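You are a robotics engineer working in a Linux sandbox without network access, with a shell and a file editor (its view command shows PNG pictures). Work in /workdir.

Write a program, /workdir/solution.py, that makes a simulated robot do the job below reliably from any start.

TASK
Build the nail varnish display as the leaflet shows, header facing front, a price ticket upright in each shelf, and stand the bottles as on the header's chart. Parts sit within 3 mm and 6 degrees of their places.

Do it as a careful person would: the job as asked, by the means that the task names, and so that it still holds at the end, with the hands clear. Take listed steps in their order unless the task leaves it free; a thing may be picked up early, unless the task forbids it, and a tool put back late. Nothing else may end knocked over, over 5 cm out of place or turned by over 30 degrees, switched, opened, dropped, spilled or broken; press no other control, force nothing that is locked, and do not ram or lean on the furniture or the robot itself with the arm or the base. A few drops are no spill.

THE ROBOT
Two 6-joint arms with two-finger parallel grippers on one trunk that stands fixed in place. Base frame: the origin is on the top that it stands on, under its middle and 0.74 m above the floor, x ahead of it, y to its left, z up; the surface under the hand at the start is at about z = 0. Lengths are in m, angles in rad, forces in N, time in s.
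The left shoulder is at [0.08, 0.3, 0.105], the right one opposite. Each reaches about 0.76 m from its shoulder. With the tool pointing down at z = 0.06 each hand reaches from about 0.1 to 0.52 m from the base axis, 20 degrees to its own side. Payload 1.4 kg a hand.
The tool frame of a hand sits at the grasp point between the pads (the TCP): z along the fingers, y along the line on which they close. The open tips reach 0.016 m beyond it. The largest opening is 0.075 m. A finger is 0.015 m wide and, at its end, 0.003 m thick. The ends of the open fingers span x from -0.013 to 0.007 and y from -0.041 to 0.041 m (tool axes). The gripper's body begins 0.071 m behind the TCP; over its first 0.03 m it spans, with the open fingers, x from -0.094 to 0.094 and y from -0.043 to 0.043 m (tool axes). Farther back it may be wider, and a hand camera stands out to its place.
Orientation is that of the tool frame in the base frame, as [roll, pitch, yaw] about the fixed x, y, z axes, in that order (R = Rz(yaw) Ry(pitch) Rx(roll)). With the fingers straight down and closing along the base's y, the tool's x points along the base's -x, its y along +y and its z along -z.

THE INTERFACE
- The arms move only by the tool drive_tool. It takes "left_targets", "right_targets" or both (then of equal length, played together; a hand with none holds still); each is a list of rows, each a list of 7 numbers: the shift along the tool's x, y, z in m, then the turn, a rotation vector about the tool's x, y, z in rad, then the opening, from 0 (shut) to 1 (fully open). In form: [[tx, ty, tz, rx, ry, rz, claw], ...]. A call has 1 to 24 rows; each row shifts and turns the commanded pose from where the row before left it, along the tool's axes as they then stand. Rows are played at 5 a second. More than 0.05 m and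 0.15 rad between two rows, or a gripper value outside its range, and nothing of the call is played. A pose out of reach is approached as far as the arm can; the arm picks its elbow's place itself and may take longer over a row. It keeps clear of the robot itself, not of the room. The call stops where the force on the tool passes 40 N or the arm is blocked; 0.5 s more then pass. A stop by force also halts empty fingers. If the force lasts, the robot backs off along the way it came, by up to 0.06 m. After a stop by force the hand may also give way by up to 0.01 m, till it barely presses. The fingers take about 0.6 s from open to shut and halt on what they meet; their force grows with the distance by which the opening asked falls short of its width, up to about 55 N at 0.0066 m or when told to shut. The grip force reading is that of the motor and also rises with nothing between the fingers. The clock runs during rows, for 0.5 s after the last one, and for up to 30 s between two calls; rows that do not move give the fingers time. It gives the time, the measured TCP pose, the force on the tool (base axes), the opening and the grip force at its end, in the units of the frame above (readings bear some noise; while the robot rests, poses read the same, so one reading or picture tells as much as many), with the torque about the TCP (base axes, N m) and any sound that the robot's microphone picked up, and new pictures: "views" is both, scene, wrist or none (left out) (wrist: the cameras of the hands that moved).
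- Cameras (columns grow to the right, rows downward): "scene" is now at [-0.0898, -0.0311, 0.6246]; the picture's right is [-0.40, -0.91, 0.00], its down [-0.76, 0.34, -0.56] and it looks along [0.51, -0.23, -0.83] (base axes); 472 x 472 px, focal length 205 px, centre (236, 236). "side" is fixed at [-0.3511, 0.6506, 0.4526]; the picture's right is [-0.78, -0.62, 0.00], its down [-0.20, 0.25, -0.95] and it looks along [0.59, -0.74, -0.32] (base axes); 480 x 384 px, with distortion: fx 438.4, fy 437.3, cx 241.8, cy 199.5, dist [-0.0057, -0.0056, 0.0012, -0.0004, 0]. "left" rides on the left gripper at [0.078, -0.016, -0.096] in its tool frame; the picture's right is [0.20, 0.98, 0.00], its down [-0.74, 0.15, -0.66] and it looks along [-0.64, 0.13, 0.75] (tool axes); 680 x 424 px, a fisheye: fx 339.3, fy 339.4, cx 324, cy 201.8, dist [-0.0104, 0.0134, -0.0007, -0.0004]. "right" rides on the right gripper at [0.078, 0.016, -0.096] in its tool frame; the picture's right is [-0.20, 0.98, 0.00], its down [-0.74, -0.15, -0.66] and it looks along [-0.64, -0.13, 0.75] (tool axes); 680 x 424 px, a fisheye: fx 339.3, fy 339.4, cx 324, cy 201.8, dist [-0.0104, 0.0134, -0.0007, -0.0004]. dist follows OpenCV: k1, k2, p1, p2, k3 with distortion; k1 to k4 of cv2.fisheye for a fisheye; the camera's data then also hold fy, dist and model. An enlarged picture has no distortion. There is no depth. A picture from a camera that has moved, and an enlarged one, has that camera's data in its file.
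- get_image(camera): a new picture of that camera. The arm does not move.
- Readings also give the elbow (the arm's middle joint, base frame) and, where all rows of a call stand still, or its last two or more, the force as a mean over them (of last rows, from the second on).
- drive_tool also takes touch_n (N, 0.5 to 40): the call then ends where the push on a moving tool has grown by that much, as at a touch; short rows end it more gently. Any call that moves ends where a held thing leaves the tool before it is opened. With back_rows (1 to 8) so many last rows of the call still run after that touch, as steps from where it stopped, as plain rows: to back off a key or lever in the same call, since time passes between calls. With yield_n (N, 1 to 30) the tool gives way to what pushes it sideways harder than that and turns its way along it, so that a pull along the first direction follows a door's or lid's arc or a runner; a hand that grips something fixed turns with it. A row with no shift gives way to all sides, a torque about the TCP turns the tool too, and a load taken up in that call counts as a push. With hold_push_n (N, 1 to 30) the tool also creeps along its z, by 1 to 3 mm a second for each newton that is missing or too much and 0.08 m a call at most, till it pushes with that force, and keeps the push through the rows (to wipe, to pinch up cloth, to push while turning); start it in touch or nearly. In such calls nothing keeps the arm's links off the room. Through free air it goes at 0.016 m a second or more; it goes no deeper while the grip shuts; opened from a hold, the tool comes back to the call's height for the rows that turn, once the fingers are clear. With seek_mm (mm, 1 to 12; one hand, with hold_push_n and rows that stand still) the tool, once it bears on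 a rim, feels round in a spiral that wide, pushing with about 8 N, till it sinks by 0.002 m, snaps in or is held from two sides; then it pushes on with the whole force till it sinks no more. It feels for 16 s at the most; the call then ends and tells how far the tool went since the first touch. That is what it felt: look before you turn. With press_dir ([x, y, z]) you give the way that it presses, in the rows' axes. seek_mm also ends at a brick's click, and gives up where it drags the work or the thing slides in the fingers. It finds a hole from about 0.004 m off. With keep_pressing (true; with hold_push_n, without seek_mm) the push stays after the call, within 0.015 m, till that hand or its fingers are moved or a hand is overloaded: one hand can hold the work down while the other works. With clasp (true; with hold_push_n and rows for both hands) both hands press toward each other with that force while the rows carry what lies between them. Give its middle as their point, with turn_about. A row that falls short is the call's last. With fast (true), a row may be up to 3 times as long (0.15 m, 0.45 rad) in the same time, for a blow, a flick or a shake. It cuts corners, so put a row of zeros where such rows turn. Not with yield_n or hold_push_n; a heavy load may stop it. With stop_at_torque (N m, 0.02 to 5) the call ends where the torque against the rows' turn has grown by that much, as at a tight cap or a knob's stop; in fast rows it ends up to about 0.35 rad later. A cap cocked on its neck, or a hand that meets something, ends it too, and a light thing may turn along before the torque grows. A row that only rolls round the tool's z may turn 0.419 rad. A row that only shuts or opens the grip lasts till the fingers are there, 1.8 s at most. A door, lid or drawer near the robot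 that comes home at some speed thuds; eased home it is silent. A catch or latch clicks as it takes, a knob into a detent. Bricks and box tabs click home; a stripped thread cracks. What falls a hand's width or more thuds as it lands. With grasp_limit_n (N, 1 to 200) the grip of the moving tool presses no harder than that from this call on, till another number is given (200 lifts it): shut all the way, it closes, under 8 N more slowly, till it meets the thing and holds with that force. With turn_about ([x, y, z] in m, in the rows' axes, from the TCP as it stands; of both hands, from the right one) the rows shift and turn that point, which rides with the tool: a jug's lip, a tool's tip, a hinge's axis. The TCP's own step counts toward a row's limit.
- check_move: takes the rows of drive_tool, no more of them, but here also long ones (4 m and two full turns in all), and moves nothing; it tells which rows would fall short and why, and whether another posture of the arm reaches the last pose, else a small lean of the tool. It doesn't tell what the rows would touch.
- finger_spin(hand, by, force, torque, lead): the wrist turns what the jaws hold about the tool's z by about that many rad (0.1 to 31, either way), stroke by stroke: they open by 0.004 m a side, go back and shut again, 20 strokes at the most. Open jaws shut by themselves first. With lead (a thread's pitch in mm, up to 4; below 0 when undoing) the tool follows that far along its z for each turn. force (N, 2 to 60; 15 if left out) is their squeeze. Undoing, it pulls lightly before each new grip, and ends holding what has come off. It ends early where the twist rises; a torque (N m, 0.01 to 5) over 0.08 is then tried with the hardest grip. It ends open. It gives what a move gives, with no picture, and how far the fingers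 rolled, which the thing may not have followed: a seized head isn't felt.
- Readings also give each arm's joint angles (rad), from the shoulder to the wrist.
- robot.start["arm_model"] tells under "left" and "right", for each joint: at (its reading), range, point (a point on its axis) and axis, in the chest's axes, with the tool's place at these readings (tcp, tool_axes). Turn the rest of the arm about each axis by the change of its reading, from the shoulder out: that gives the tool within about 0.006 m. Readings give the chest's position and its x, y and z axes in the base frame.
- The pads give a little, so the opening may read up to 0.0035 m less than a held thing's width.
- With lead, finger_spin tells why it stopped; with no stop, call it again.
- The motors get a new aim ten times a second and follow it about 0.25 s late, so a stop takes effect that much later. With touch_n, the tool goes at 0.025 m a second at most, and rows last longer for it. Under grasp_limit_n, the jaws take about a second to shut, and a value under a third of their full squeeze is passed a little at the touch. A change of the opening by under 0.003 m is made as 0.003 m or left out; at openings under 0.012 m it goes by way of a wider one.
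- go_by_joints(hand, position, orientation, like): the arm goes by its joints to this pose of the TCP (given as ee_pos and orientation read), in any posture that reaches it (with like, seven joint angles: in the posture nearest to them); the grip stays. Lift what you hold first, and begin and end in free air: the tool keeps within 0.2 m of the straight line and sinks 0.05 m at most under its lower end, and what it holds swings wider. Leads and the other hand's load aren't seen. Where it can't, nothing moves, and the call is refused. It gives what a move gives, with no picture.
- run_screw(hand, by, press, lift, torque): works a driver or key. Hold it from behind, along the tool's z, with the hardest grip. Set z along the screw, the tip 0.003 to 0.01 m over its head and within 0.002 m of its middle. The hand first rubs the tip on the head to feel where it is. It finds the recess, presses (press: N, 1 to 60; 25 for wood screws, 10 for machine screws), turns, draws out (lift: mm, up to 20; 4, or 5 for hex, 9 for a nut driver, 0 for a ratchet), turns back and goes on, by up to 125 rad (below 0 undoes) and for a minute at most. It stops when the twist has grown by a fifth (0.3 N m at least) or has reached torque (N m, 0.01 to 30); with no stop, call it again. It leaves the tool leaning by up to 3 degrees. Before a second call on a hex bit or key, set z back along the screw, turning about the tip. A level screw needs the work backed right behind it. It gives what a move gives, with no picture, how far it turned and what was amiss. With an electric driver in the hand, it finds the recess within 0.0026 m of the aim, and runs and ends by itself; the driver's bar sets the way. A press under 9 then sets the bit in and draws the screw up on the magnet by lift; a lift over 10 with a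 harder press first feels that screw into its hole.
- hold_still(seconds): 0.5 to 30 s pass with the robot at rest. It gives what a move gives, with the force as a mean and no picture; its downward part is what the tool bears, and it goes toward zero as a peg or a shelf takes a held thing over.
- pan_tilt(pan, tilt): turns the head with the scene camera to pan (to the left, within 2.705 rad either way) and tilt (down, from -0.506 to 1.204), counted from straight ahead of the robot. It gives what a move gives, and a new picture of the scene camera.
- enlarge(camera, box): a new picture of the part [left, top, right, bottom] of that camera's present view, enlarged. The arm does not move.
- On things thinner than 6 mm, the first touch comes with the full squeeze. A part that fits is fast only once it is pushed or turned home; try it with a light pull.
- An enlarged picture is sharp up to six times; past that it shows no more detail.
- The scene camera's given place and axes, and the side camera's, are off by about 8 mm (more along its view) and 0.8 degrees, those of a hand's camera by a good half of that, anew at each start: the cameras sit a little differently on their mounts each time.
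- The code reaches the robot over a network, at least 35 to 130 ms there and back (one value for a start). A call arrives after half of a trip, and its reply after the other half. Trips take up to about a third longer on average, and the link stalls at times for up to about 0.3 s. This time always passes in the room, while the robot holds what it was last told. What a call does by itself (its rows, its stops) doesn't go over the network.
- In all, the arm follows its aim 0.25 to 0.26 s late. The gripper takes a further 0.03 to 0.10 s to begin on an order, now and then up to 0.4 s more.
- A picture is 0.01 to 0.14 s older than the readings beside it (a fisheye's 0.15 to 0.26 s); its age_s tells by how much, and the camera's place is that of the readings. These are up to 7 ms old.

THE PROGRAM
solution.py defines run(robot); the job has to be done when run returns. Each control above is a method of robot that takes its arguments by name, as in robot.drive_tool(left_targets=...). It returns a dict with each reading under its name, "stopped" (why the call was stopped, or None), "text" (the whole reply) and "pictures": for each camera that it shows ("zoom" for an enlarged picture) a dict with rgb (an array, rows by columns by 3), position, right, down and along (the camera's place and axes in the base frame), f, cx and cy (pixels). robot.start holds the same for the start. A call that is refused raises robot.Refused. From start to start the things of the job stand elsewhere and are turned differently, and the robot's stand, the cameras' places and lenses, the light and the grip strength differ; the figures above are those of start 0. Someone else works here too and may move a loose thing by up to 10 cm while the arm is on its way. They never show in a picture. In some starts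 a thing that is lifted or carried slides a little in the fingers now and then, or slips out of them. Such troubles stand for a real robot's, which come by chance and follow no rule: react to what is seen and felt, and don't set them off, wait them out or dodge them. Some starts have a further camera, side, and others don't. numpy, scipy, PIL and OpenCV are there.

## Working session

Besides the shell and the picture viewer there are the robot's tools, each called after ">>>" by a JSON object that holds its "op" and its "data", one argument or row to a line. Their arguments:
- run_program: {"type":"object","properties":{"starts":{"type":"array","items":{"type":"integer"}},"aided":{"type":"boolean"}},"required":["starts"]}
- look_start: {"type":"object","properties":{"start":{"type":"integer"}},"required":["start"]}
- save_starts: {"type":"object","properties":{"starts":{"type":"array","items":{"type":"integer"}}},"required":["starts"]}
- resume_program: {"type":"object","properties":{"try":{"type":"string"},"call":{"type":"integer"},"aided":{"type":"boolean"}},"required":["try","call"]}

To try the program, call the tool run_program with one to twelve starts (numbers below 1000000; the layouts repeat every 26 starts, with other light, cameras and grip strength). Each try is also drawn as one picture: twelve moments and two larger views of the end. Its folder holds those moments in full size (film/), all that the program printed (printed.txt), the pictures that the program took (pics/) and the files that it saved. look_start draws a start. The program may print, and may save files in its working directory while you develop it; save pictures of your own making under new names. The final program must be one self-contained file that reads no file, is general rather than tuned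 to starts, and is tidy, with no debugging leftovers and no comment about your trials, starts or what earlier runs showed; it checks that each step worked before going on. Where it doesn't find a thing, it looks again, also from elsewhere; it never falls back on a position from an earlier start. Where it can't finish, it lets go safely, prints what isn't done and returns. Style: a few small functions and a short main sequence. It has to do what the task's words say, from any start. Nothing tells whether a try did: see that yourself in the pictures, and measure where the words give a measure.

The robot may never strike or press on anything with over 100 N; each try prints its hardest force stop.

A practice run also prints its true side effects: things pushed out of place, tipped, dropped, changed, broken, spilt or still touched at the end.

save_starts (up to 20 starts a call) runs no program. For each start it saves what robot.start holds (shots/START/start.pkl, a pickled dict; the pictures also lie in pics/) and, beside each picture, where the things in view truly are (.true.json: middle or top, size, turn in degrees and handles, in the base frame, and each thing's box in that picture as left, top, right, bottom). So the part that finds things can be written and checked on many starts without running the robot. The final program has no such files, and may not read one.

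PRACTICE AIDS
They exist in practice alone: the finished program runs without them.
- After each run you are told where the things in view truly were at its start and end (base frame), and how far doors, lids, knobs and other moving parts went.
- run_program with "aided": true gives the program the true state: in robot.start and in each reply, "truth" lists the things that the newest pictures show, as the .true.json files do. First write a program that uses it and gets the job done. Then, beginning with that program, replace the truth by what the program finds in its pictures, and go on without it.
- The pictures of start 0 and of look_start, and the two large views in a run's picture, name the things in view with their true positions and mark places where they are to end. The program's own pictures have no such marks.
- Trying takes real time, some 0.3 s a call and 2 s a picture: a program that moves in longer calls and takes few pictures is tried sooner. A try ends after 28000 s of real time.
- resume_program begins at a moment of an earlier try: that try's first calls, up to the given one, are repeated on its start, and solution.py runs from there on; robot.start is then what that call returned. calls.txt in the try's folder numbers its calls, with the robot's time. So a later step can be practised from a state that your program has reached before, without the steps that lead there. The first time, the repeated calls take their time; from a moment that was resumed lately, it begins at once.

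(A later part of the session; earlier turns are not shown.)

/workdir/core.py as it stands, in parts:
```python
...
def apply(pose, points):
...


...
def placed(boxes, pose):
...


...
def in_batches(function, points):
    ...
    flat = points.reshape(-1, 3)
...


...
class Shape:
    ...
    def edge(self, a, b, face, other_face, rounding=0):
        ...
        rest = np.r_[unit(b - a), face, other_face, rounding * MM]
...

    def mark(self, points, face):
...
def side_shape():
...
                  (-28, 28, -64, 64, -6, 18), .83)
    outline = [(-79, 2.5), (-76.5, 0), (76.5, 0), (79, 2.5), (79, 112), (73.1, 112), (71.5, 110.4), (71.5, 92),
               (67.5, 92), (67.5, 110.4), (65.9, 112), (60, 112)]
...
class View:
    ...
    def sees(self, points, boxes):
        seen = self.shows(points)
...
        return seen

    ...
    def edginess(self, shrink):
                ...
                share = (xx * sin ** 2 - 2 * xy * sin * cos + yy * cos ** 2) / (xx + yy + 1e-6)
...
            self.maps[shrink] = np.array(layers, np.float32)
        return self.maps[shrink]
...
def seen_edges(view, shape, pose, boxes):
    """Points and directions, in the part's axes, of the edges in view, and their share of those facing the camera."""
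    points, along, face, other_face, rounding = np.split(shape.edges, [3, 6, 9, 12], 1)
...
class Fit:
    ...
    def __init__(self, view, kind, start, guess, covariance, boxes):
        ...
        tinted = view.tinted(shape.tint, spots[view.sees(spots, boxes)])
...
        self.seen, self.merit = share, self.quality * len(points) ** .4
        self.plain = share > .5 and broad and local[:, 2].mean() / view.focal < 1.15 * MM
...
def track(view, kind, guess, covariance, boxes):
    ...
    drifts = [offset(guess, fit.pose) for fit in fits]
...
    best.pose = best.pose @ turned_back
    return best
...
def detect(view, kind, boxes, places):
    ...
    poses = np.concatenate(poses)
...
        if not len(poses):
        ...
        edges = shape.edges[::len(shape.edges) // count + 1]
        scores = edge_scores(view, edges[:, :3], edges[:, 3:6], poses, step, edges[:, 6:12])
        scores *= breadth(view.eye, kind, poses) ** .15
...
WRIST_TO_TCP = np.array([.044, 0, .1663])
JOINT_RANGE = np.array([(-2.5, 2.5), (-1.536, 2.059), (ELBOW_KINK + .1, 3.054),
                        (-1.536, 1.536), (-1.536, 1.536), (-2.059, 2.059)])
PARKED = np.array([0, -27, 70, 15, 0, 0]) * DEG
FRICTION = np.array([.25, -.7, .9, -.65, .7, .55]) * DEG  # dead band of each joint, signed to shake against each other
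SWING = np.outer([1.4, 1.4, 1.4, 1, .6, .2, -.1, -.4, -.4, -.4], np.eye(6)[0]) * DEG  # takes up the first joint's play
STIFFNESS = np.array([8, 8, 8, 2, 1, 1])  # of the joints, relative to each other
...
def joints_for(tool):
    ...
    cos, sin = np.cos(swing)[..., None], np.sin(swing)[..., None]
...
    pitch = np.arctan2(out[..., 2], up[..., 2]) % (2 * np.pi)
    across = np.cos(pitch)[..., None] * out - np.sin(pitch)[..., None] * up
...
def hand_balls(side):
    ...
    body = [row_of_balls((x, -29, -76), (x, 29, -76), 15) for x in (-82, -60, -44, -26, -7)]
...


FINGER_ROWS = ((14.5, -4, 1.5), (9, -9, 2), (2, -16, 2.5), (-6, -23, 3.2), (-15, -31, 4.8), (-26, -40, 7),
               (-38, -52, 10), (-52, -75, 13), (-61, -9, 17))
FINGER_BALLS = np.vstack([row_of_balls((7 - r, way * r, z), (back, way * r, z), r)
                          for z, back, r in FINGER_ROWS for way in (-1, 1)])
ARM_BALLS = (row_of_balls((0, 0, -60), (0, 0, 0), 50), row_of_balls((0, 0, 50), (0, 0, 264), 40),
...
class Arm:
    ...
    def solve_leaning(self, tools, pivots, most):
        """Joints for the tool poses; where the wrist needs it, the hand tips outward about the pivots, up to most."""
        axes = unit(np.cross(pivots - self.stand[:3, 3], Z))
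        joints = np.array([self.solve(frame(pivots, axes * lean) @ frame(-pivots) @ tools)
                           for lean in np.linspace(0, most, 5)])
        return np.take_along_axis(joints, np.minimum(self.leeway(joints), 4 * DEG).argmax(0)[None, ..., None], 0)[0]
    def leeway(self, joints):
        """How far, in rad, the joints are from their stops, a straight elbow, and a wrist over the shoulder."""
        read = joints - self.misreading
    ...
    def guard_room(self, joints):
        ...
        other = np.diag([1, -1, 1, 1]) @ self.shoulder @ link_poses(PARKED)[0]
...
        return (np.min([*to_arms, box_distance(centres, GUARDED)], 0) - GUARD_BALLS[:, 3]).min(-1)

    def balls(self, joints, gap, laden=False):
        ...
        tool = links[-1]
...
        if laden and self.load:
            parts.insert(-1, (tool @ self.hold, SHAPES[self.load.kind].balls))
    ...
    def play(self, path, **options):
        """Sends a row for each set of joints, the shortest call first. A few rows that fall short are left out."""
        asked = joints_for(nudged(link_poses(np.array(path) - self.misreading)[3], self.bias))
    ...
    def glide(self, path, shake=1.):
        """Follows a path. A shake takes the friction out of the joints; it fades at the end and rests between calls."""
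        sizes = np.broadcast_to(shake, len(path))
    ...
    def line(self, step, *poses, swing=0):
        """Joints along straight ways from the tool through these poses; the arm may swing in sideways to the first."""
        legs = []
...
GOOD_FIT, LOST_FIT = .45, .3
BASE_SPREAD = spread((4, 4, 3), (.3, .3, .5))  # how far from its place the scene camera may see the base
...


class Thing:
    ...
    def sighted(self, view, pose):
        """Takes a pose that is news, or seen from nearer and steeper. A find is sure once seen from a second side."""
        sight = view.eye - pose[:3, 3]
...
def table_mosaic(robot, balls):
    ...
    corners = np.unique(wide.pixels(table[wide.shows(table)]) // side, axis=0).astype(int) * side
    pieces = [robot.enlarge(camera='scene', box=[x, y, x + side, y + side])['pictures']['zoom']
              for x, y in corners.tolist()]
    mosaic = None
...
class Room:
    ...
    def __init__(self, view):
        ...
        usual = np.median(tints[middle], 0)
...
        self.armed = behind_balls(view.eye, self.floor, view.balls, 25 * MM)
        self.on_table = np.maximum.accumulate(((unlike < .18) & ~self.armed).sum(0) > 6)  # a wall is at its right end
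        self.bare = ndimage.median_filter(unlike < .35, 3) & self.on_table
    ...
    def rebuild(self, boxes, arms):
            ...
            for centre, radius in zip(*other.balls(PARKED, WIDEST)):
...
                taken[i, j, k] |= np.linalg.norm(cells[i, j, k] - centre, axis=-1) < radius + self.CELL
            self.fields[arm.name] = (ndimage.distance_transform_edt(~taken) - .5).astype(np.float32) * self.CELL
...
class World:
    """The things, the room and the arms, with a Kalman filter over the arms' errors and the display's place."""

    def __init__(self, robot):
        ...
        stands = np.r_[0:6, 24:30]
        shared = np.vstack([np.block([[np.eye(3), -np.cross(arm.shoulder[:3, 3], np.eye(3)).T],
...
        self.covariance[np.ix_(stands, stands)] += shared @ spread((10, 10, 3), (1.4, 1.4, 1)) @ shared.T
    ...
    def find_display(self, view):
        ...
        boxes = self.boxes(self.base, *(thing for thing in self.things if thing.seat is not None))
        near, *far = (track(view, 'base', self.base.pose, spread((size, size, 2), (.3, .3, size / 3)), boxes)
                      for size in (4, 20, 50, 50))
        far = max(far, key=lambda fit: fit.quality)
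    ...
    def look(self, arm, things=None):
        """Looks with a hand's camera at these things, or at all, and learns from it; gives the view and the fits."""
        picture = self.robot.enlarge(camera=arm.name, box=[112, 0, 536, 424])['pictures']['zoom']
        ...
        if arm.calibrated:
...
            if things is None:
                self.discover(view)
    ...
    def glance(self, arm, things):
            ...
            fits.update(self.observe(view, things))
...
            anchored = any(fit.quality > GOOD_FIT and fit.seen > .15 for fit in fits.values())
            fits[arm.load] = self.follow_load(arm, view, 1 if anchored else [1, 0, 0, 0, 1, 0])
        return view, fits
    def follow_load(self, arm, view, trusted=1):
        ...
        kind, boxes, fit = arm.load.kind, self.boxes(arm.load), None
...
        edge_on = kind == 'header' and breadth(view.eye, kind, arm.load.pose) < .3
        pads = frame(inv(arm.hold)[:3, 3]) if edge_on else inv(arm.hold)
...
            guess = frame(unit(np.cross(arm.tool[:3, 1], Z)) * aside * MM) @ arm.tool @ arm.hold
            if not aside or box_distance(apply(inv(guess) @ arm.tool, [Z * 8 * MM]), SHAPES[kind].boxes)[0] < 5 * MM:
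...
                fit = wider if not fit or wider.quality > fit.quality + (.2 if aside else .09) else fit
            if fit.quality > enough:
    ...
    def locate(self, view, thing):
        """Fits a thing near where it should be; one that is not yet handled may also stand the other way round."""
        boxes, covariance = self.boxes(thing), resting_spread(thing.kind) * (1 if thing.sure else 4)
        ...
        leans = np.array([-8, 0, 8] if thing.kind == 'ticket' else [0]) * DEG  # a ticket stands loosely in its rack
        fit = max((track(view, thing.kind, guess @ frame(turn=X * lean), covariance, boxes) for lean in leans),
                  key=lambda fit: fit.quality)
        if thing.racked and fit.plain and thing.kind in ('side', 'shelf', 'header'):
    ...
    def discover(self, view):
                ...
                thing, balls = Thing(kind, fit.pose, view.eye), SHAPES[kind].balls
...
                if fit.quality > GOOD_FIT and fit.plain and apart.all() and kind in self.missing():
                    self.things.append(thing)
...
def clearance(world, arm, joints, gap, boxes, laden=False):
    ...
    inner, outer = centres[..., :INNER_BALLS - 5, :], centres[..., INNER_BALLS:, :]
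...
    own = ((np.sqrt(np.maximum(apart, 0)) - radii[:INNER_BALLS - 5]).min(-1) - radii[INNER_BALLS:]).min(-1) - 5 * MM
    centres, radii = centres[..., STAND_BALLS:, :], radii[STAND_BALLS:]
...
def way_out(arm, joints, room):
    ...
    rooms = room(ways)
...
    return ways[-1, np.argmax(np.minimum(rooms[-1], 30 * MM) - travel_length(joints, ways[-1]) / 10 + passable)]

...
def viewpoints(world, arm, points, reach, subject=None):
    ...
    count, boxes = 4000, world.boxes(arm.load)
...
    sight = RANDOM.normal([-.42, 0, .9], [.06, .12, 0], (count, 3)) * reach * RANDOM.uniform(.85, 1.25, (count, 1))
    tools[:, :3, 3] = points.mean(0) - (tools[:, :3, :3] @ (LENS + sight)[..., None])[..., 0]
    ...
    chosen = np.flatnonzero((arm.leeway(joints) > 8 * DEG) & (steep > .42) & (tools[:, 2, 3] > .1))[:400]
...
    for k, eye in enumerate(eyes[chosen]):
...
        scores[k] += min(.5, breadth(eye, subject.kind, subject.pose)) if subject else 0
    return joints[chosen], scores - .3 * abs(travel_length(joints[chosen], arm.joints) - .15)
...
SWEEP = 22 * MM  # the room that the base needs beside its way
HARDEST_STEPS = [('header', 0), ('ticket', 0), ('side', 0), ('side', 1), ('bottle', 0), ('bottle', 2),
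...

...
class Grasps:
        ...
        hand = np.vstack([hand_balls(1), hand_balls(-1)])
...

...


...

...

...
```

```bash
cd /workdir && cat ed.py && cp core.py core_before.py && cat > tidy1.py <<'E'
from ed import *
sub(G,'''def span(reach, step):
    return np.arange(-int(reach / step), int(reach / step) + 1) * step


''','')
sub(G,'''    return np.asarray(points) @ np.swapaxes(pose[..., :3, :3], -1, -2) + (pose[..., None, :3, 3] if pose.ndim > 2 else pose[:3, 3])
''','''    shift = pose[..., None, :3, 3] if pose.ndim > 2 else pose[:3, 3]
    return np.asarray(points) @ np.swapaxes(pose[..., :3, :3], -1, -2) + shift
''')
sub(G,'''    return np.c_[apply(pose, boxes[:, :3]), boxes[:, 3:6], (pose[:3, :3] @ boxes[:, 6:].reshape(-1, 3, 3)).reshape(-1, 9)]
''','''    axes = pose[:3, :3] @ boxes[:, 6:].reshape(-1, 3, 3)
    return np.c_[apply(pose, boxes[:, :3]), boxes[:, 3:6], axes.reshape(-1, 9)]
''')
sub(G,'''    return np.concatenate([function(some) for some in np.array_split(flat, len(flat) // 3000 + 1)]).reshape(points.shape[:-1])
''','''    results = [function(some) for some in np.array_split(flat, len(flat) // 3000 + 1)]
    return np.concatenate(results).reshape(points.shape[:-1])
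''')
sub(PA,'''        self.edges = np.vstack([self.edges] + [np.r_[(a + (b - a) * (k + .5) / count) * MM, rest] for k in range(count)])
''','''        pieces = [np.r_[(a + (b - a) * (k + .5) / count) * MM, rest] for k in range(count)]
        self.edges = np.vstack([self.edges] + pieces)
''')
sub(PA,'''    shape = Shape('purple', [(0, y, z) for y, top in ((-74, 22), (-50, 31), (-28, 48), (-4, 59), (18, 76), (42, 87), (75, 108))
                             for z in np.linspace(21, top, top // 25 + 1)], (-28, 28, -64, 64, -6, 18), .83)
''','''    tops = ((-74, 22), (-50, 31), (-28, 48), (-4, 59), (18, 76), (42, 87), (75, 108))
    shape = Shape('purple', [(0, y, z) for y, top in tops for z in np.linspace(21, top, top // 25 + 1)],
                  (-28, 28, -64, 64, -6, 18), .83)
''')
sub(V,'''        seen[seen] = ~behind_boxes(self.eye, points[seen], boxes, .7 * MM) & ~behind_balls(self.eye, points[seen], self.balls, 1.5 * MM)
''','''        seen[seen] = (~behind_boxes(self.eye, points[seen], boxes, .7 * MM)
                      & ~behind_balls(self.eye, points[seen], self.balls, 1.5 * MM))
''')
sub(V,'''                layers.append(np.pad(cv2.GaussianBlur(share ** 3 * strength / (strength + 8), (0, 0), 1)[1:-1, 1:-1], 1))
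''','''                layer = cv2.GaussianBlur(share ** 3 * strength / (strength + 8), (0, 0), 1)
                layers.append(np.pad(layer[1:-1, 1:-1], 1))
''')
sub(V,"Points and directions, in the part's axes, of the edges in view, and their share of those that face the camera.","Points and directions, in the part's axes, of the edges in view, and their share of those facing the camera.")
sub(V,'''        self.quality = match[rows, best].mean() / shape.crisp * min(1, (tinted.sum() + 2) / ((.85 if broad else .5) * len(tinted) + 2))
''','''        right_tint = min(1, (tinted.sum() + 2) / ((.85 if broad else .5) * len(tinted) + 2))
        self.quality = match[rows, best].mean() / shape.crisp * right_tint
''')
sub(V,'''    best = fits[np.argmax([fit.quality - .004 * drift @ np.linalg.solve(covariance, drift) for fit, drift in zip(fits, drifts)])]
''','''    scores = [fit.quality - .004 * drift @ np.linalg.solve(covariance, drift) for fit, drift in zip(fits, drifts)]
    best = fits[np.argmax(scores)]
''')
sub(V,"for count, keep in ((25, 3000), (200, 1000)):","for count, step, keep in ((25, 6 * MM, 3000), (200, 3 * MM, 1000)):")
sub(V,"poses, 3 * MM * (2 if count < 50 else 1), edges[:, 6:12])","poses, step, edges[:, 6:12])")
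sub(A,'''(ELBOW_KINK + .1, 3.054), (-1.536, 1.536), (-1.536, 1.536), (-2.059, 2.059)])''','''(ELBOW_KINK + .1, 3.054),
                        (-1.536, 1.536), (-1.536, 1.536), (-2.059, 2.059)])''')
sub(A,"  # takes up the first joint's wide play","  # takes up the first joint's play")
sub(A,'''    out, side, up = cos * axes[..., 0, :] + sin * axes[..., 1, :], cos * axes[..., 1, :] - sin * axes[..., 0, :], axes[..., 2, :]
''','''    ahead, left, up = np.moveaxis(axes, -2, 0)
    out, side = cos * ahead + sin * left, cos * left - sin * ahead
''')
sub(A,'''    return np.vstack(body + [row_of_balls((-44, 0, -110), (-44, 0, -175), 31), row_of_balls((-85, -8, -102), (-85, 8, -102), 16),
                             row_of_balls((-15, 0, -125), (70, side * 15, -114), 8), np.array([89, side * 18, -110, 19]) * MM])
''','''    motor = [row_of_balls((-44, 0, -110), (-44, 0, -175), 31), row_of_balls((-85, -8, -102), (-85, 8, -102), 16)]
    camera = [row_of_balls((-15, 0, -125), (70, side * 15, -114), 8), np.array([89, side * 18, -110, 19]) * MM]
    return np.vstack(body + motor + camera)
''')
sub(A,'''(-26, -40, 7), (-38, -52, 10),
               (-52, -75, 13)''','''(-26, -40, 7),
               (-38, -52, 10), (-52, -75, 13)''')
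sub(A,"(back, way * r, z), r) for z, back, r in FINGER_ROWS for way in (-1, 1)])","(back, way * r, z), r)\n                          for z, back, r in FINGER_ROWS for way in (-1, 1)])")
sub(A,"Joints for the tool poses; where the wrist needs it, the hand is tipped outward about the pivots, by no more than most.","Joints for the tool poses; where the wrist needs it, the hand tips outward about the pivots, up to most.")
sub(A,"@ frame(-pivots) @ tools) for lean in np.linspace(0, most, 5)])","@ frame(-pivots) @ tools)\n                           for lean in np.linspace(0, most, 5)])")
sub(A,"How far, in rad, the joints are from their stops, from a straight elbow and from a wrist over the shoulder.","How far, in rad, the joints are from their stops, a straight elbow, and a wrist over the shoulder.")
sub(A,'''        to_arms = [(np.linalg.norm(apply(inv(link), centres)[..., None, :] - GUARDED_ARM[:, :3], axis=-1) - GUARDED_ARM[:, 3]).min(-1)
                   for link in (self.shoulder @ upper, other)]
''','''        ways = [apply(inv(link), centres)[..., None, :] - GUARDED_ARM[:, :3] for link in (self.shoulder @ upper, other)]
        to_arms = [(np.linalg.norm(way, axis=-1) - GUARDED_ARM[:, 3]).min(-1) for way in ways]
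''')
sub(A,'''        parts = [*zip([np.broadcast_to(self.stand, tool.shape)] + links, ARM_BALLS + (self.hand,)), (tool, FINGER_BALLS)]
''','''        stand = np.broadcast_to(self.stand, tool.shape)
        parts = [*zip([stand] + links, ARM_BALLS + (self.hand,)), (tool, FINGER_BALLS)]
''')
sub(A,"Sends a row for each set of joints, with the shortest call first. A few rows that would fall short are left out.","Sends a row for each set of joints, the shortest call first. A few rows that fall short are left out.")
sub(A,"Follows a path. A shake on every joint takes the friction out of them; it fades at the end and rests between calls.","Follows a path. A shake takes the friction out of the joints; it fades at the end and rests between calls.")
sub(A,"Joints along the straight ways from where the tool is through these poses; at the first, the arm may swing in from a side.","Joints along straight ways from the tool through these poses; the arm may swing in sideways to the first.")
sub(W,"Takes a pose that is news, or seen from nearer and steeper. A find is sure once it is seen from a second side.","Takes a pose that is news, or seen from nearer and steeper. A find is sure once seen from a second side.")
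sub(W,"['pictures']['zoom'] for x, y in corners.tolist()]","['pictures']['zoom']\n              for x, y in corners.tolist()]")
sub(W,'''        unlike = np.linalg.norm(tints - usual, axis=-1) / np.linalg.norm(usual) + (value < .35 * np.median(value[middle]))
''','''        dark = value < .35 * np.median(value[middle])
        unlike = np.linalg.norm(tints - usual, axis=-1) / np.linalg.norm(usual) + dark
''')
sub(W,"  # a wall stands at its right end","  # a wall is at its right end")
sub(W,'''                i, j, k = (slice(max(0, n - 6), n + 7) for n in np.round((centre - self.CORNER) / self.CELL).astype(int))
''','''                cell = np.round((centre - self.CORNER) / self.CELL).astype(int)
                i, j, k = (slice(max(0, n - 6), n + 7) for n in cell)
''')
sub(W,"The things, the room and the arms, with a Kalman filter over the arms' errors and the place of the display's base.","The things, the room and the arms, with a Kalman filter over the arms' errors and the display's place.")
sub(W,'''np.eye(3)).T], [np.zeros((3, 3)), np.eye(3)]])
                            for arm in self.arms])''','''np.eye(3)).T],
                                      [np.zeros((3, 3)), np.eye(3)]]) for arm in self.arms])''')
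sub(W,"(.3, .3, size / 3)), boxes) for size in (4, 20, 50, 50))","(.3, .3, size / 3)), boxes)\n                      for size in (4, 20, 50, 50))")
sub(W,"Takes a picture with a hand's camera and learns from it, of these things or of all; gives the view and the fits.","Looks with a hand's camera at these things, or at all, and learns from it; gives the view and the fits.")
sub(W,'''            fits.update(self.observe(view, [thing for thing in (self.things if things is None else things) if thing not in fits]))
''','''            wanted = self.things if things is None else things
            fits.update(self.observe(view, [thing for thing in wanted if thing not in fits]))
''')
sub(W,'''            anchored = any(fit.quality > GOOD_FIT and fit.seen > .15 for fit in fits.values())  # else only lengthwise shifts count
''','''            # without the display in view, only the load's shift and turn in its own plane can be trusted
            anchored = any(fit.quality > GOOD_FIT and fit.seen > .15 for fit in fits.values())
''')
sub(W,'''        edge_on = kind == 'header' and breadth(view.eye, kind, arm.load.pose) < .3  # its plain end does not tell how far off it is
''','''        # the header's plain end does not tell how far off it is
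        edge_on = kind == 'header' and breadth(view.eye, kind, arm.load.pose) < .3
''')
sub(W,'''        searches = [(0, 3, 3, .75), (0, 6, 10, .75), (0, 5, 22, .52)] + [(aside, 7, 4, .65) for aside in (-20, 20, -40, 40, -60, 60)]
        for aside, shift, turn, enough in searches:
''','''        for aside, shift, turn, enough in LOAD_SEARCHES:
''')
sub(W,'''BASE_SPREAD = spread((4, 4, 3), (.3, .3, .5))  # how far from its place the scene camera may see the base
''','''BASE_SPREAD = spread((4, 4, 3), (.3, .3, .5))  # how far from its place the scene camera may see the base
# Ever wider searches for a load in the fingers: how far aside, the spread of shift and turn, the fit that is enough.
LOAD_SEARCHES = ([(0, 3, 3, .75), (0, 6, 10, .75), (0, 5, 22, .52)]
                 + [(aside, 7, 4, .65) for aside in (-20, 20, -40, 40, -60, 60)])
''')
sub(W,'''                wider = track(view, kind, guess, restated(spread((.3 if edge_on else shift, 1, shift), (1, turn, 1)), pads), boxes)
''','''                slip = spread((.3 if edge_on else shift, 1, shift), (1, turn, 1))
                wider = track(view, kind, guess, restated(slip, pads), boxes)
''')
sub(W,"Fits a thing near where it should be; one that has not been handled yet may also stand the other way round.","Fits a thing near where it should be; one that is not yet handled may also stand the other way round.")
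sub(W,"for lean in leans), key=lambda fit: fit.quality)","for lean in leans),\n                  key=lambda fit: fit.quality)")
sub(W,'''                apart = box_distance(apply(fit.pose, balls[:, :3]) + Z * 4 * MM, boxes_of_all(self.things)) > np.minimum(balls[:, 3], 3 * MM)
''','''                gaps = box_distance(apply(fit.pose, balls[:, :3]) + Z * 4 * MM, boxes_of_all(self.things))
                apart = gaps > np.minimum(balls[:, 3], 3 * MM)
''')
sub(P,'''    apart = (outer ** 2).sum(-1)[..., None] + (inner ** 2).sum(-1)[..., None, :] - 2 * outer @ np.swapaxes(inner, -1, -2)
''','''    apart = ((outer ** 2).sum(-1)[..., None] + (inner ** 2).sum(-1)[..., None, :]
             - 2 * outer @ np.swapaxes(inner, -1, -2))
''')
sub(P,'''    passable = (rooms.min(0) > min(rooms[0, 0] - 2 * MM, 10 * MM)) & (arm.leeway(ways).min(0) >= min(DEG, arm.leeway(joints)) - 1e-6)
''','''    passable = ((rooms.min(0) > min(rooms[0, 0] - 2 * MM, 10 * MM))
                & (arm.leeway(ways).min(0) >= min(DEG, arm.leeway(joints)) - 1e-6))
''')
sub(P,'''    tools = pointing(np.zeros(3), *(RANDOM.uniform(*limits, count) * DEG for limits in ((-180, 180), (-20, 70), (-45, 45))))
''','''    angles = [RANDOM.uniform(*limits, count) * DEG for limits in ((-180, 180), (-20, 70), (-45, 45))]
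    tools = pointing(np.zeros(3), *angles)
''')
sub(P,'''    chosen = chosen[clearance(world, arm, joints[chosen], arm.gap, boxes, True) > (30 if arm.calibrated else 65) * MM][:80]
    boxes, (centres, radii), scores = world.boxes(arm.load, subject), arm.balls(joints[chosen], arm.gap), .3 * steep[chosen]
''','''    room = clearance(world, arm, joints[chosen], arm.gap, boxes, True)
    chosen = chosen[room > (30 if arm.calibrated else 65) * MM][:80]
    centres, radii = arm.balls(joints[chosen], arm.gap)
    boxes, scores = world.boxes(arm.load, subject), .3 * steep[chosen]
''')
sub(P,'''        scores[k] -= (behind_boxes(eye, points, boxes, 0) | behind_balls(eye, points, np.c_[centres[k], radii], 5 * MM)).mean()
''','''        hidden = behind_boxes(eye, points, boxes, 0) | behind_balls(eye, points, np.c_[centres[k], radii], 5 * MM)
        scores[k] -= hidden.mean()
''')
sub(P,'''('bottle', 2), ('ticket', 2), ('shelf', 2),
                 ('shelf', 0)''','''('bottle', 2),
                 ('ticket', 2), ('shelf', 2), ('shelf', 0)''')
sub(P,'''        fits = ((box_distance(apply(tools, hand[:, :3]), shape.boxes) > hand[:, 3] + 2 * MM).all(1)
                & (box_distance(apply(backed(tools, back * MM), FINGER_BALLS[:, :3]), shape.boxes) > FINGER_BALLS[:, 3] + 4 * MM).all(1))
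''','''        fingers = apply(backed(tools, back * MM), FINGER_BALLS[:, :3])
        fits = ((box_distance(apply(tools, hand[:, :3]), shape.boxes) > hand[:, 3] + 2 * MM).all(1)
                & (box_distance(fingers, shape.boxes) > FINGER_BALLS[:, 3] + 4 * MM).all(1))
''')
sub(P,"The part's turns for each grasp. It leans about its foot where it is placed, and about the pads where it is taken.","The part's turns for each grasp. It leans about its foot when placed, and about the pads when taken.")
sub(P,'''            grasps.tools, grasps.widths, grasps.openings, grasps.costs = (np.array([value]) for value in (inv(arm.hold), *arm.pinch, 0))
''','''            held = (inv(arm.hold), *arm.pinch, 0)
            grasps.tools, grasps.widths, grasps.openings, grasps.costs = (np.array([value]) for value in held)
''')
sub(P,"range(-20, 70, 10), 5, 10), 18, 30, 45),","range(-20, 70, 10), 5, 10),\n                   18, 30, 45),")
sub(P,'''        joints, gaps = stations(arm, kind, pose, tools[able], placing), np.broadcast_to(grasps.openings, able.shape)[able]
''','''        joints = stations(arm, kind, pose, tools[able], placing)
        gaps = np.broadcast_to(grasps.openings, able.shape)[able]
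''')
sub(P,'''        tight = np.where(spare > np.minimum(room, 3 * MM) - 1e-6, 3 * MM / np.maximum(np.minimum(room, spare), MM), CLEARING)
        costs[able] = np.where((room > 1.5 * MM * caution) & (leeway > 2 * DEG * caution), tight + 3 * DEG / leeway, np.inf)
''','''        unhindered = spare > np.minimum(room, 3 * MM) - 1e-6
        tight = np.where(unhindered, 3 * MM / np.maximum(np.minimum(room, spare), MM), CLEARING)
        possible = (room > 1.5 * MM * caution) & (leeway > 2 * DEG * caution)
        costs[able] = np.where(possible, tight + 3 * DEG / leeway, np.inf)
''')
sub(P,'''    return [thing for thing in things if (box_distance(apply(poses, balls[:, :3]), thing.boxes) < balls[:, 3] + margin).any()]
''','''    centres = apply(poses, balls[:, :3])
    return [thing for thing in things if (box_distance(centres, thing.boxes) < balls[:, 3] + margin).any()]
''')
sub(P,"One arm's way to take a thing from a start to a target with one grasp; the cost is infinite where there is none.","One arm's way to take a thing from a start to a target with one grasp; the cost is infinite if there is none.")
sub(P,'''        picking, starts = (0, ends) if arm.load else options(world, arm, thing.kind, start, False, *boxes, costs < np.inf)
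''','''        wanted = costs < np.inf
        picking, starts = (0, ends) if arm.load else options(world, arm, thing.kind, start, False, *boxes, wanted)
''')
sub(P,'''        way = slide(self.start, self.target) if kind == 'base' else np.array([self.start @ self.first_turn, self.target @ self.last_turn])
''','''        ends = np.array([self.start @ self.first_turn, self.target @ self.last_turn])
        way = slide(self.start, self.target) if kind == 'base' else ends
''')
sub(P,"start, target) for arm in arms for thing in things]","start, target)\n             for arm in arms for thing in things]")
sub(P,'''    return (np.min([box_distance(centres, boxes)] + [world.room.clearance(arm, centres) for arm in world.arms], 0) - balls[:, 3]).min(1)
''','''    rooms = [box_distance(centres, boxes)] + [world.room.clearance(arm, centres) for arm in world.arms]
    return (np.min(rooms, 0) - balls[:, 3]).min(1)
''')
sub(P,'''    poses = frame(RANDOM.uniform((.12, -.5, 0), (.5, .45, 0), (count, 3)), Z * RANDOM.uniform(-np.pi, np.pi, (count, 1)))
''','''    places = RANDOM.uniform((.12, -.5, 0), (.5, .45, 0), (count, 3))
    poses = frame(places, Z * RANDOM.uniform(-np.pi, np.pi, (count, 1)))
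''')
sub(P,'''    boxes, found = np.vstack([world.boxes(thing), *(placed(plate, pose) for pose in slide(world.base.pose, world.site))]), []
    for spot in np.vstack([free_spots(world, thing.kind, boxes, margin, 800)[:100] for margin in (40 * MM, SWEEP + 3 * MM)]):
''','''    boxes = np.vstack([world.boxes(thing), *(placed(plate, pose) for pose in slide(world.base.pose, world.site))])
    spots, found = [free_spots(world, thing.kind, boxes, margin, 800)[:100] for margin in (40 * MM, SWEEP + 3 * MM)], []
    for spot in np.vstack(spots):
''')
sub(P,'''        fixed = obstacles(world, site, kind, number)
        placing = np.array([options(world, arm, kind, site @ SEATS[kind][number], True, fixed)[0] for arm in world.ready_arms])
''','''        fixed, seat = obstacles(world, site, kind, number), site @ SEATS[kind][number]
        placing = np.array([options(world, arm, kind, seat, True, fixed)[0] for arm in world.ready_arms])
''')
sub(P,"+ placing.min() + 2) for thing in world.loose(kind)]","+ placing.min() + 2)\n                     for thing in world.loose(kind)]")
sub(P,"+ placing).min() for thing in world.loose(kind)]","+ placing).min()\n                     for thing in world.loose(kind)]")
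sub(P,'''    best, lowest, fixed, efforts = base.pose, site_cost(world, base.pose, picking, np.inf), world.boxes(base, *movable), []
''','''    best, lowest = base.pose, site_cost(world, base.pose, picking, np.inf)
    fixed, efforts = world.boxes(base, *movable), []
''')
sub(P,'''            effort = 4 + 2 * len(covered('base', way, movable, SWEEP)) + 15 * distance(site, base.pose) + abs(offset(base.pose, site)[5])
            efforts.append((effort, site))
''','''            clearing, turn = len(covered('base', way, movable, SWEEP)), abs(offset(base.pose, site)[5])
            efforts.append((4 + 2 * clearing + 15 * distance(site, base.pose) + turn, site))
''')
sub(K,"  # beside its aim, where the header is tried along and across its slots","  # where the header is tried, along and across its slots")
sub(K,'''WIGGLE = np.array([np.sqrt(np.sin(t)) * np.array([5 * MM * np.cos(4 * t), 5 * MM * np.sin(4 * t), 0, 0, 0, DEG * np.sin(3 * t)])
                   for t in np.linspace(0, 3.14, 20)])
''','''WIGGLE = np.array([np.sqrt(np.sin(t)) * np.r_[5 * MM * np.cos(4 * t), 5 * MM * np.sin(4 * t), 0, 0, 0, DEG * np.sin(3 * t)]
                   for t in np.linspace(0, 3.14, 20)])
'''.replace("np.array([np.sqrt(np.sin(t)) * np.r_[5 * MM * np.cos(4 * t), 5 * MM * np.sin(4 * t), 0, 0, 0, DEG * np.sin(3 * t)]","np.array([np.sqrt(np.sin(t)) * np.array([np.cos(4 * t), np.sin(4 * t), 0, 0, 0, np.sin(3 * t)])").replace("20)])","20)]) * np.repeat([5 * MM, DEG], 3)"))
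sub(K,'''    if not thing.sure or np.linalg.norm(change[:3]) > 10 * MM or np.linalg.norm(change[3:]) > 5 * DEG or arm.leeway(arm.solve(goal)) < 0:
''','''    moved = np.linalg.norm(change[:3]) > 10 * MM or np.linalg.norm(change[3:]) > 5 * DEG
    if not thing.sure or moved or arm.leeway(arm.solve(goal)) < 0:
''')
sub(K,"The base is too heavy to hang from one rail, so that rail is only eased up, and the base is drawn over the table.","The base is too heavy to hang from one rail, so that rail is eased up and the base is drawn over the table.")
sub(K,"Feels the load down into its seat; gives how high it stays. Where it is held up it is wiggled, or else aimed anew.","Feels the load down into its seat; gives how high it stays. If it is held up it is wiggled, or aimed anew.")
sub(K,'''    swing = max((-1, 1), key=lambda side: clearance(world, arm, arm.aimed + side * SWING[0], arm.gap, world.boxes(thing), True))
''','''    swing = max((-1, 1), key=room_to_swing)
''')
sub(K,'''    target, fitted = move.target, move.seat is not None''','''    def room_to_swing(side):
        return clearance(world, arm, arm.aimed + side * SWING[0], arm.gap, world.boxes(thing), True)

    target, fitted = move.target, move.seat is not None''')
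sub(K,'''            if tries or arm.leeway(arm.solve(raised(move.target, GRASPS[move.thing.kind].hover) @ move.last_turn @ inv(arm.hold))) < DEG:
''','''            above = raised(move.target, GRASPS[move.thing.kind].hover) @ move.last_turn @ inv(arm.hold)
            if tries or arm.leeway(arm.solve(above)) < DEG:
''')
E
python3 tidy1.py && python3 build.py && awk 'length>120 {print FILENAME": "FNR": "length}' src/*.py; wc -l core.py; cat dry.py | head -40
```

```text
def sub(f,a,b):
    s=open(f).read();assert s.count(a)==1,(f,a,s.count(a));open(f,'w').write(s.replace(a,b))
def span(f,a,b,new):
    s=open(f).read();i=s.index(a);j=s.index(b,i+1) if b else len(s);open(f,'w').write(s[:i]+new+s[j:])
import glob
G,PA,V,A,W,P,K,J=sorted(glob.glob('/workdir/src/*.py'))
2008 core.py
"""whole job offline with perfect senses"""
import off,dev
from dev import *
from types import SimpleNamespace as NS
def look(w,arm,things=None):
    return None,{t:NS(quality=1,seen=1) for t in w.things}
World.look=look;dev.save_world=lambda *a:0
_grab=core.grab
def grab(w,m): S['m']=m;return _grab(w,m)
core.grab=grab
def refresh(w): w.base.sure=True
core.refresh=refresh
_read=Arm.read
def read(a,r):
    _read(a,r)
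    if a.opening==0: a.gap=S['m'].width
Arm.read=read
World.bottle_seats=lambda w: dict(zip([n for n in range(9) if not w.seated('bottle',n)],w.loose('bottle')))
World.missing=lambda w: []
import dbg;core.probe=lambda *a:0;Arm.play=dev._play
_route=core.route;NF=[0]
def route(w,arm,goal):
    try: return _route(w,arm,goal)
    except Trouble:
        NF[0]+=1;w.dump=(arm.name,goal);dbg.save_world(w,'pics/rf%d_%d.pkl'%(s,NF[0]));raise
core.route=route
for s in map(int,sys.argv[1:]):
    w=off.offline(s);out=[];dev.log=lambda *a: out.append(' '.join(map(str,a)));t0=time.time()
    try:
        w.site=None;core.persist(w,core.set_up_base);t1=time.time()
        for k,n in STEPS[:9+len(w.of('bottle'))]: core.persist(w,core.fill_seat,k,n)
        res='ok'
    except Trouble as e: res='FAIL %s'%e
    M=[l for l in out if l.startswith('MOVE')];open('pics/dry%d.txt'%s,'w').write('\n'.join(out))
    print(s,res,pp(w.site) if distance(w.site,off.offline(s).base.pose)>.001 else '','moves',len(M),'rows',w.robot.rows,'%.0f+%.0fs'%(t1-t0,time.time()-t1),[' '.join(l.split()[1:5]) for l in M if 'None' in l or float(l.split()[4])>3.5],[l[8:50] for l in out if 'TROUBLE' in l][:3],flush=True)
```

```bash
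cd /workdir && python3 - <<'E'
from ed import *
sub(W,"# without the display in view, only the load's shift and turn in its own plane can be trusted","# without the display in view, only the load's lengthwise shift and tilt can be trusted")
E
python3 build.py && python3 - <<'E'
import numpy as np, core as a, core_before as b
for n in ('WIGGLE','FINGER_BALLS','JOINT_RANGE','SWING','GROPES'): print(n,abs(getattr(a,n)-getattr(b,n)).max())
print(abs(a.hand_balls(1)-b.hand_balls(1)).max(), a.HARDEST_STEPS==b.HARDEST_STEPS)
for k in a.SHAPES: print(k,abs(a.SHAPES[k].edges-b.SHAPES[k].edges).max(),abs(a.SHAPES[k].tinted-b.SHAPES[k].tinted).max(),abs(a.GRASPS[k].tools-b.GRASPS[k].tools).max())
q=np.random.rand(5,7,6);T=a.link_poses(q)[3];print(abs(a.joints_for(T)-b.joints_for(T)).max(),abs(a.joints_for(T[0,0])-b.joints_for(T[0,0])).max())
E
(timeout 500 python3 dry.py 2 > d1.txt 2>&1 &  timeout 500 python3 dry.py 12 > d2.txt 2>&1; wait); cat d1.txt d2.txt | cut -c1-300
```

```text
WIGGLE 3.469446951953614e-18
FINGER_BALLS 0.0
JOINT_RANGE 0.0
SWING 0.0
GROPES 0.0
0.0 True
base 0.0 0.0 0.0
side 0.0 0.0 0.0
shelf 0.0 0.0 0.0
header 0.0 0.0 0.0
ticket 0.0 0.0 0.0
bottle 0.0 0.0 0.0
0.0 0.0
Traceback (most recent call last):
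  File "/workdir/dry.py", line 31, in <module>
    for k,n in STEPS[:9+len(w.of('bottle'))]: core.persist(w,core.fill_seat,k,n)
                                              ~~~~~~~~~~~~^^^^^^^^^^^^^^^^^^^^^^
  File "/workdir/dev.py", line 66, in g
    try: r=f(*a,**k)
           ~^^^^^^^^
  File "/workdir/core.py", line 1923, in persist
    if step(world, *details):
       ~~~~^^^^^^^^^^^^^^^^^
  File "/workdir/core.py", line 1955, in fill_seat
    carry(world, next_move(world, things, world.seat(kind, number), number))
    ~~~~~^^^^^^^^^^^^^^^^^^^^^^^^^^^^^^^^^^^^^^^^^^^^^^^^^^^^^^^^^^^^^^^^^^^
  File "/workdir/dev.py", line 66, in g
    try: r=f(*a,**k)
           ~^^^^^^^^
  File "/workdir/core.py", line 1814, in carry
    pick(world, move)
    ~~~~^^^^^^^^^^^^^
  File "/workdir/dev.py", line 66, in g
    try: r=f(*a,**k)
           ~^^^^^^^^
  File "/workdir/core.py", line 1652, in pick
    sight(world, move)
    ~~~~~^^^^^^^^^^^^^
  File "/workdir/dev.py", line 66, in g
    try: r=f(*a,**k)
           ~^^^^^^^^
  File "/workdir/core.py", line 1692, in sight
    fits, seat = follow(world, move, hosts), world.seat(kind, number)
                 ~~~~~~^^^^^^^^^^^^^^^^^^^^
  File "/workdir/core.py", line 1675, in follow
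    from_afar = world.glance(arm, hosts)[1]
                ~~~~~~~~~~~~^^^^^^^^^^^^
  File "/workdir/dev.py", line 39, in glance
    view,fits=_glance(w,arm,things);S['n']+=1;name='%03dg'%S['n']
              ~~~~~~~^^^^^^^^^^^^^^
  File "/workdir/core.py", line 1097, in glance
    view, fits = self.close_up([arm.load] + [self.base] * int(distance(arm.load.pose, self.base.pose) < .2))
                 ~~~~~~~~~~~~~^^^^^^^^^^^^^^^^^^^^^^^^^^^^^^^^^^^^^^^^^^^^^^^^^^^^^^^^^^^^^^^^^^^^^^^^^^^^^^
  File "/workdir/core.py", line 1089, in close_up
    view = self.enlarged(things)
  File "/workdir/core.py", line 1074, in enlarged
    view = self.scene_view(self.robot.get_image(camera='scene')['pictures']['scene'])
                           ^^^^^^^^^^^^^^^^^^^^
AttributeError: 'Fake' object has no attribute 'get_image'
Traceback (most recent call last):
  File "/workdir/dry.py", line 31, in <module>
    for k,n in STEPS[:9+len(w.of('bottle'))]: core.persist(w,core.fill_seat,k,n)
                                              ~~~~~~~~~~~~^^^^^^^^^^^^^^^^^^^^^^
  File "/workdir/dev.py", line 66, in g
    try: r=f(*a,**k)
           ~^^^^^^^^
  File "/workdir/core.py", line 1923, in persist
    if step(world, *details):
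       ~~~~^^^^^^^^^^^^^^^^^
  File "/workdir/core.py", line 1955, in fill_seat
    carry(world, next_move(world, things, world.seat(kind, number), number))
    ~~~~~^^^^^^^^^^^^^^^^^^^^^^^^^^^^^^^^^^^^^^^^^^^^^^^^^^^^^^^^^^^^^^^^^^^
  File "/workdir/dev.py", line 66, in g
    try: r=f(*a,**k)
           ~^^^^^^^^
  File "/workdir/core.py", line 1814, in carry
    pick(world, move)
    ~~~~^^^^^^^^^^^^^
  File "/workdir/dev.py", line 66, in g
    try: r=f(*a,**k)
           ~^^^^^^^^
  File "/workdir/core.py", line 1652, in pick
    sight(world, move)
    ~~~~~^^^^^^^^^^^^^
  File "/workdir/dev.py", line 66, in g
    try: r=f(*a,**k)
           ~^^^^^^^^
  File "/workdir/core.py", line 1692, in sight
    fits, seat = follow(world, move, hosts), world.seat(kind, number)
                 ~~~~~~^^^^^^^^^^^^^^^^^^^^
  File "/workdir/core.py", line 1675, in follow
    from_afar = world.glance(arm, hosts)[1]
                ~~~~~~~~~~~~^^^^^^^^^^^^
  File "/workdir/dev.py", line 39, in glance
    view,fits=_glance(w,arm,things);S['n']+=1;name='%03dg'%S['n']
              ~~~~~~~^^^^^^^^^^^^^^
  File "/workdir/core.py", line 1097, in glance
    view, fits = self.close_up([arm.load] + [self.base] * int(distance(arm.load.pose, self.base.pose) < .2))
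                 ~~~~~~~~~~~~~^^^^^^^^^^^^^^^^^^^^^^^^^^^^^^^^^^^^^^^^^^^^^^^^^^^^^^^^^^^^^^^^^^^^^^^^^^^^^^
  File "/workdir/core.py", line 1089, in close_up
    view = self.enlarged(things)
  File "/workdir/core.py", line 1074, in enlarged
    view = self.scene_view(self.robot.get_image(camera='scene')['pictures']['scene'])
                           ^^^^^^^^^^^^^^^^^^^^
AttributeError: 'Fake' object has no attribute 'get_image'
```

```bash
cd /workdir && python3 - <<'E'
from ed import *
sub('dry.py',"World.look=look;","World.look=look;World.glance=lambda w,arm,things:(None,{});")
sub(J,"    except (Trouble, robot.Refused) as trouble:","    except Exception as trouble:")
sub(J,'''        with suppress(Trouble):
            let_go(arm)
    with suppress(Trouble):
        if world.room:''','''        with suppress(Trouble, world.robot.Refused):
            let_go(arm)
    with suppress(Trouble, world.robot.Refused):
        if world.room:''')
sub('dev.py',"""if 'World(' not in l))""","""if 'World(' not in l)).replace('except Exception as','except Trouble as')""")
E
python3 build.py; (timeout 500 python3 dry.py 2 > d1.txt 2>&1 &  timeout 500 python3 dry.py 12 > d2.txt 2>&1; wait); cat d1.txt d2.txt | cut -c1-300
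```

```text
2 ok  moves 19 rows 3951 64+19s ['bottle None right 4.3', 'header 0 left 4.6', 'bottle 8 right 7.9'] ['in place the ticket does not go in']
12 ok  moves 18 rows 3419 38+33s ['ticket 0 right 4.3'] []
```

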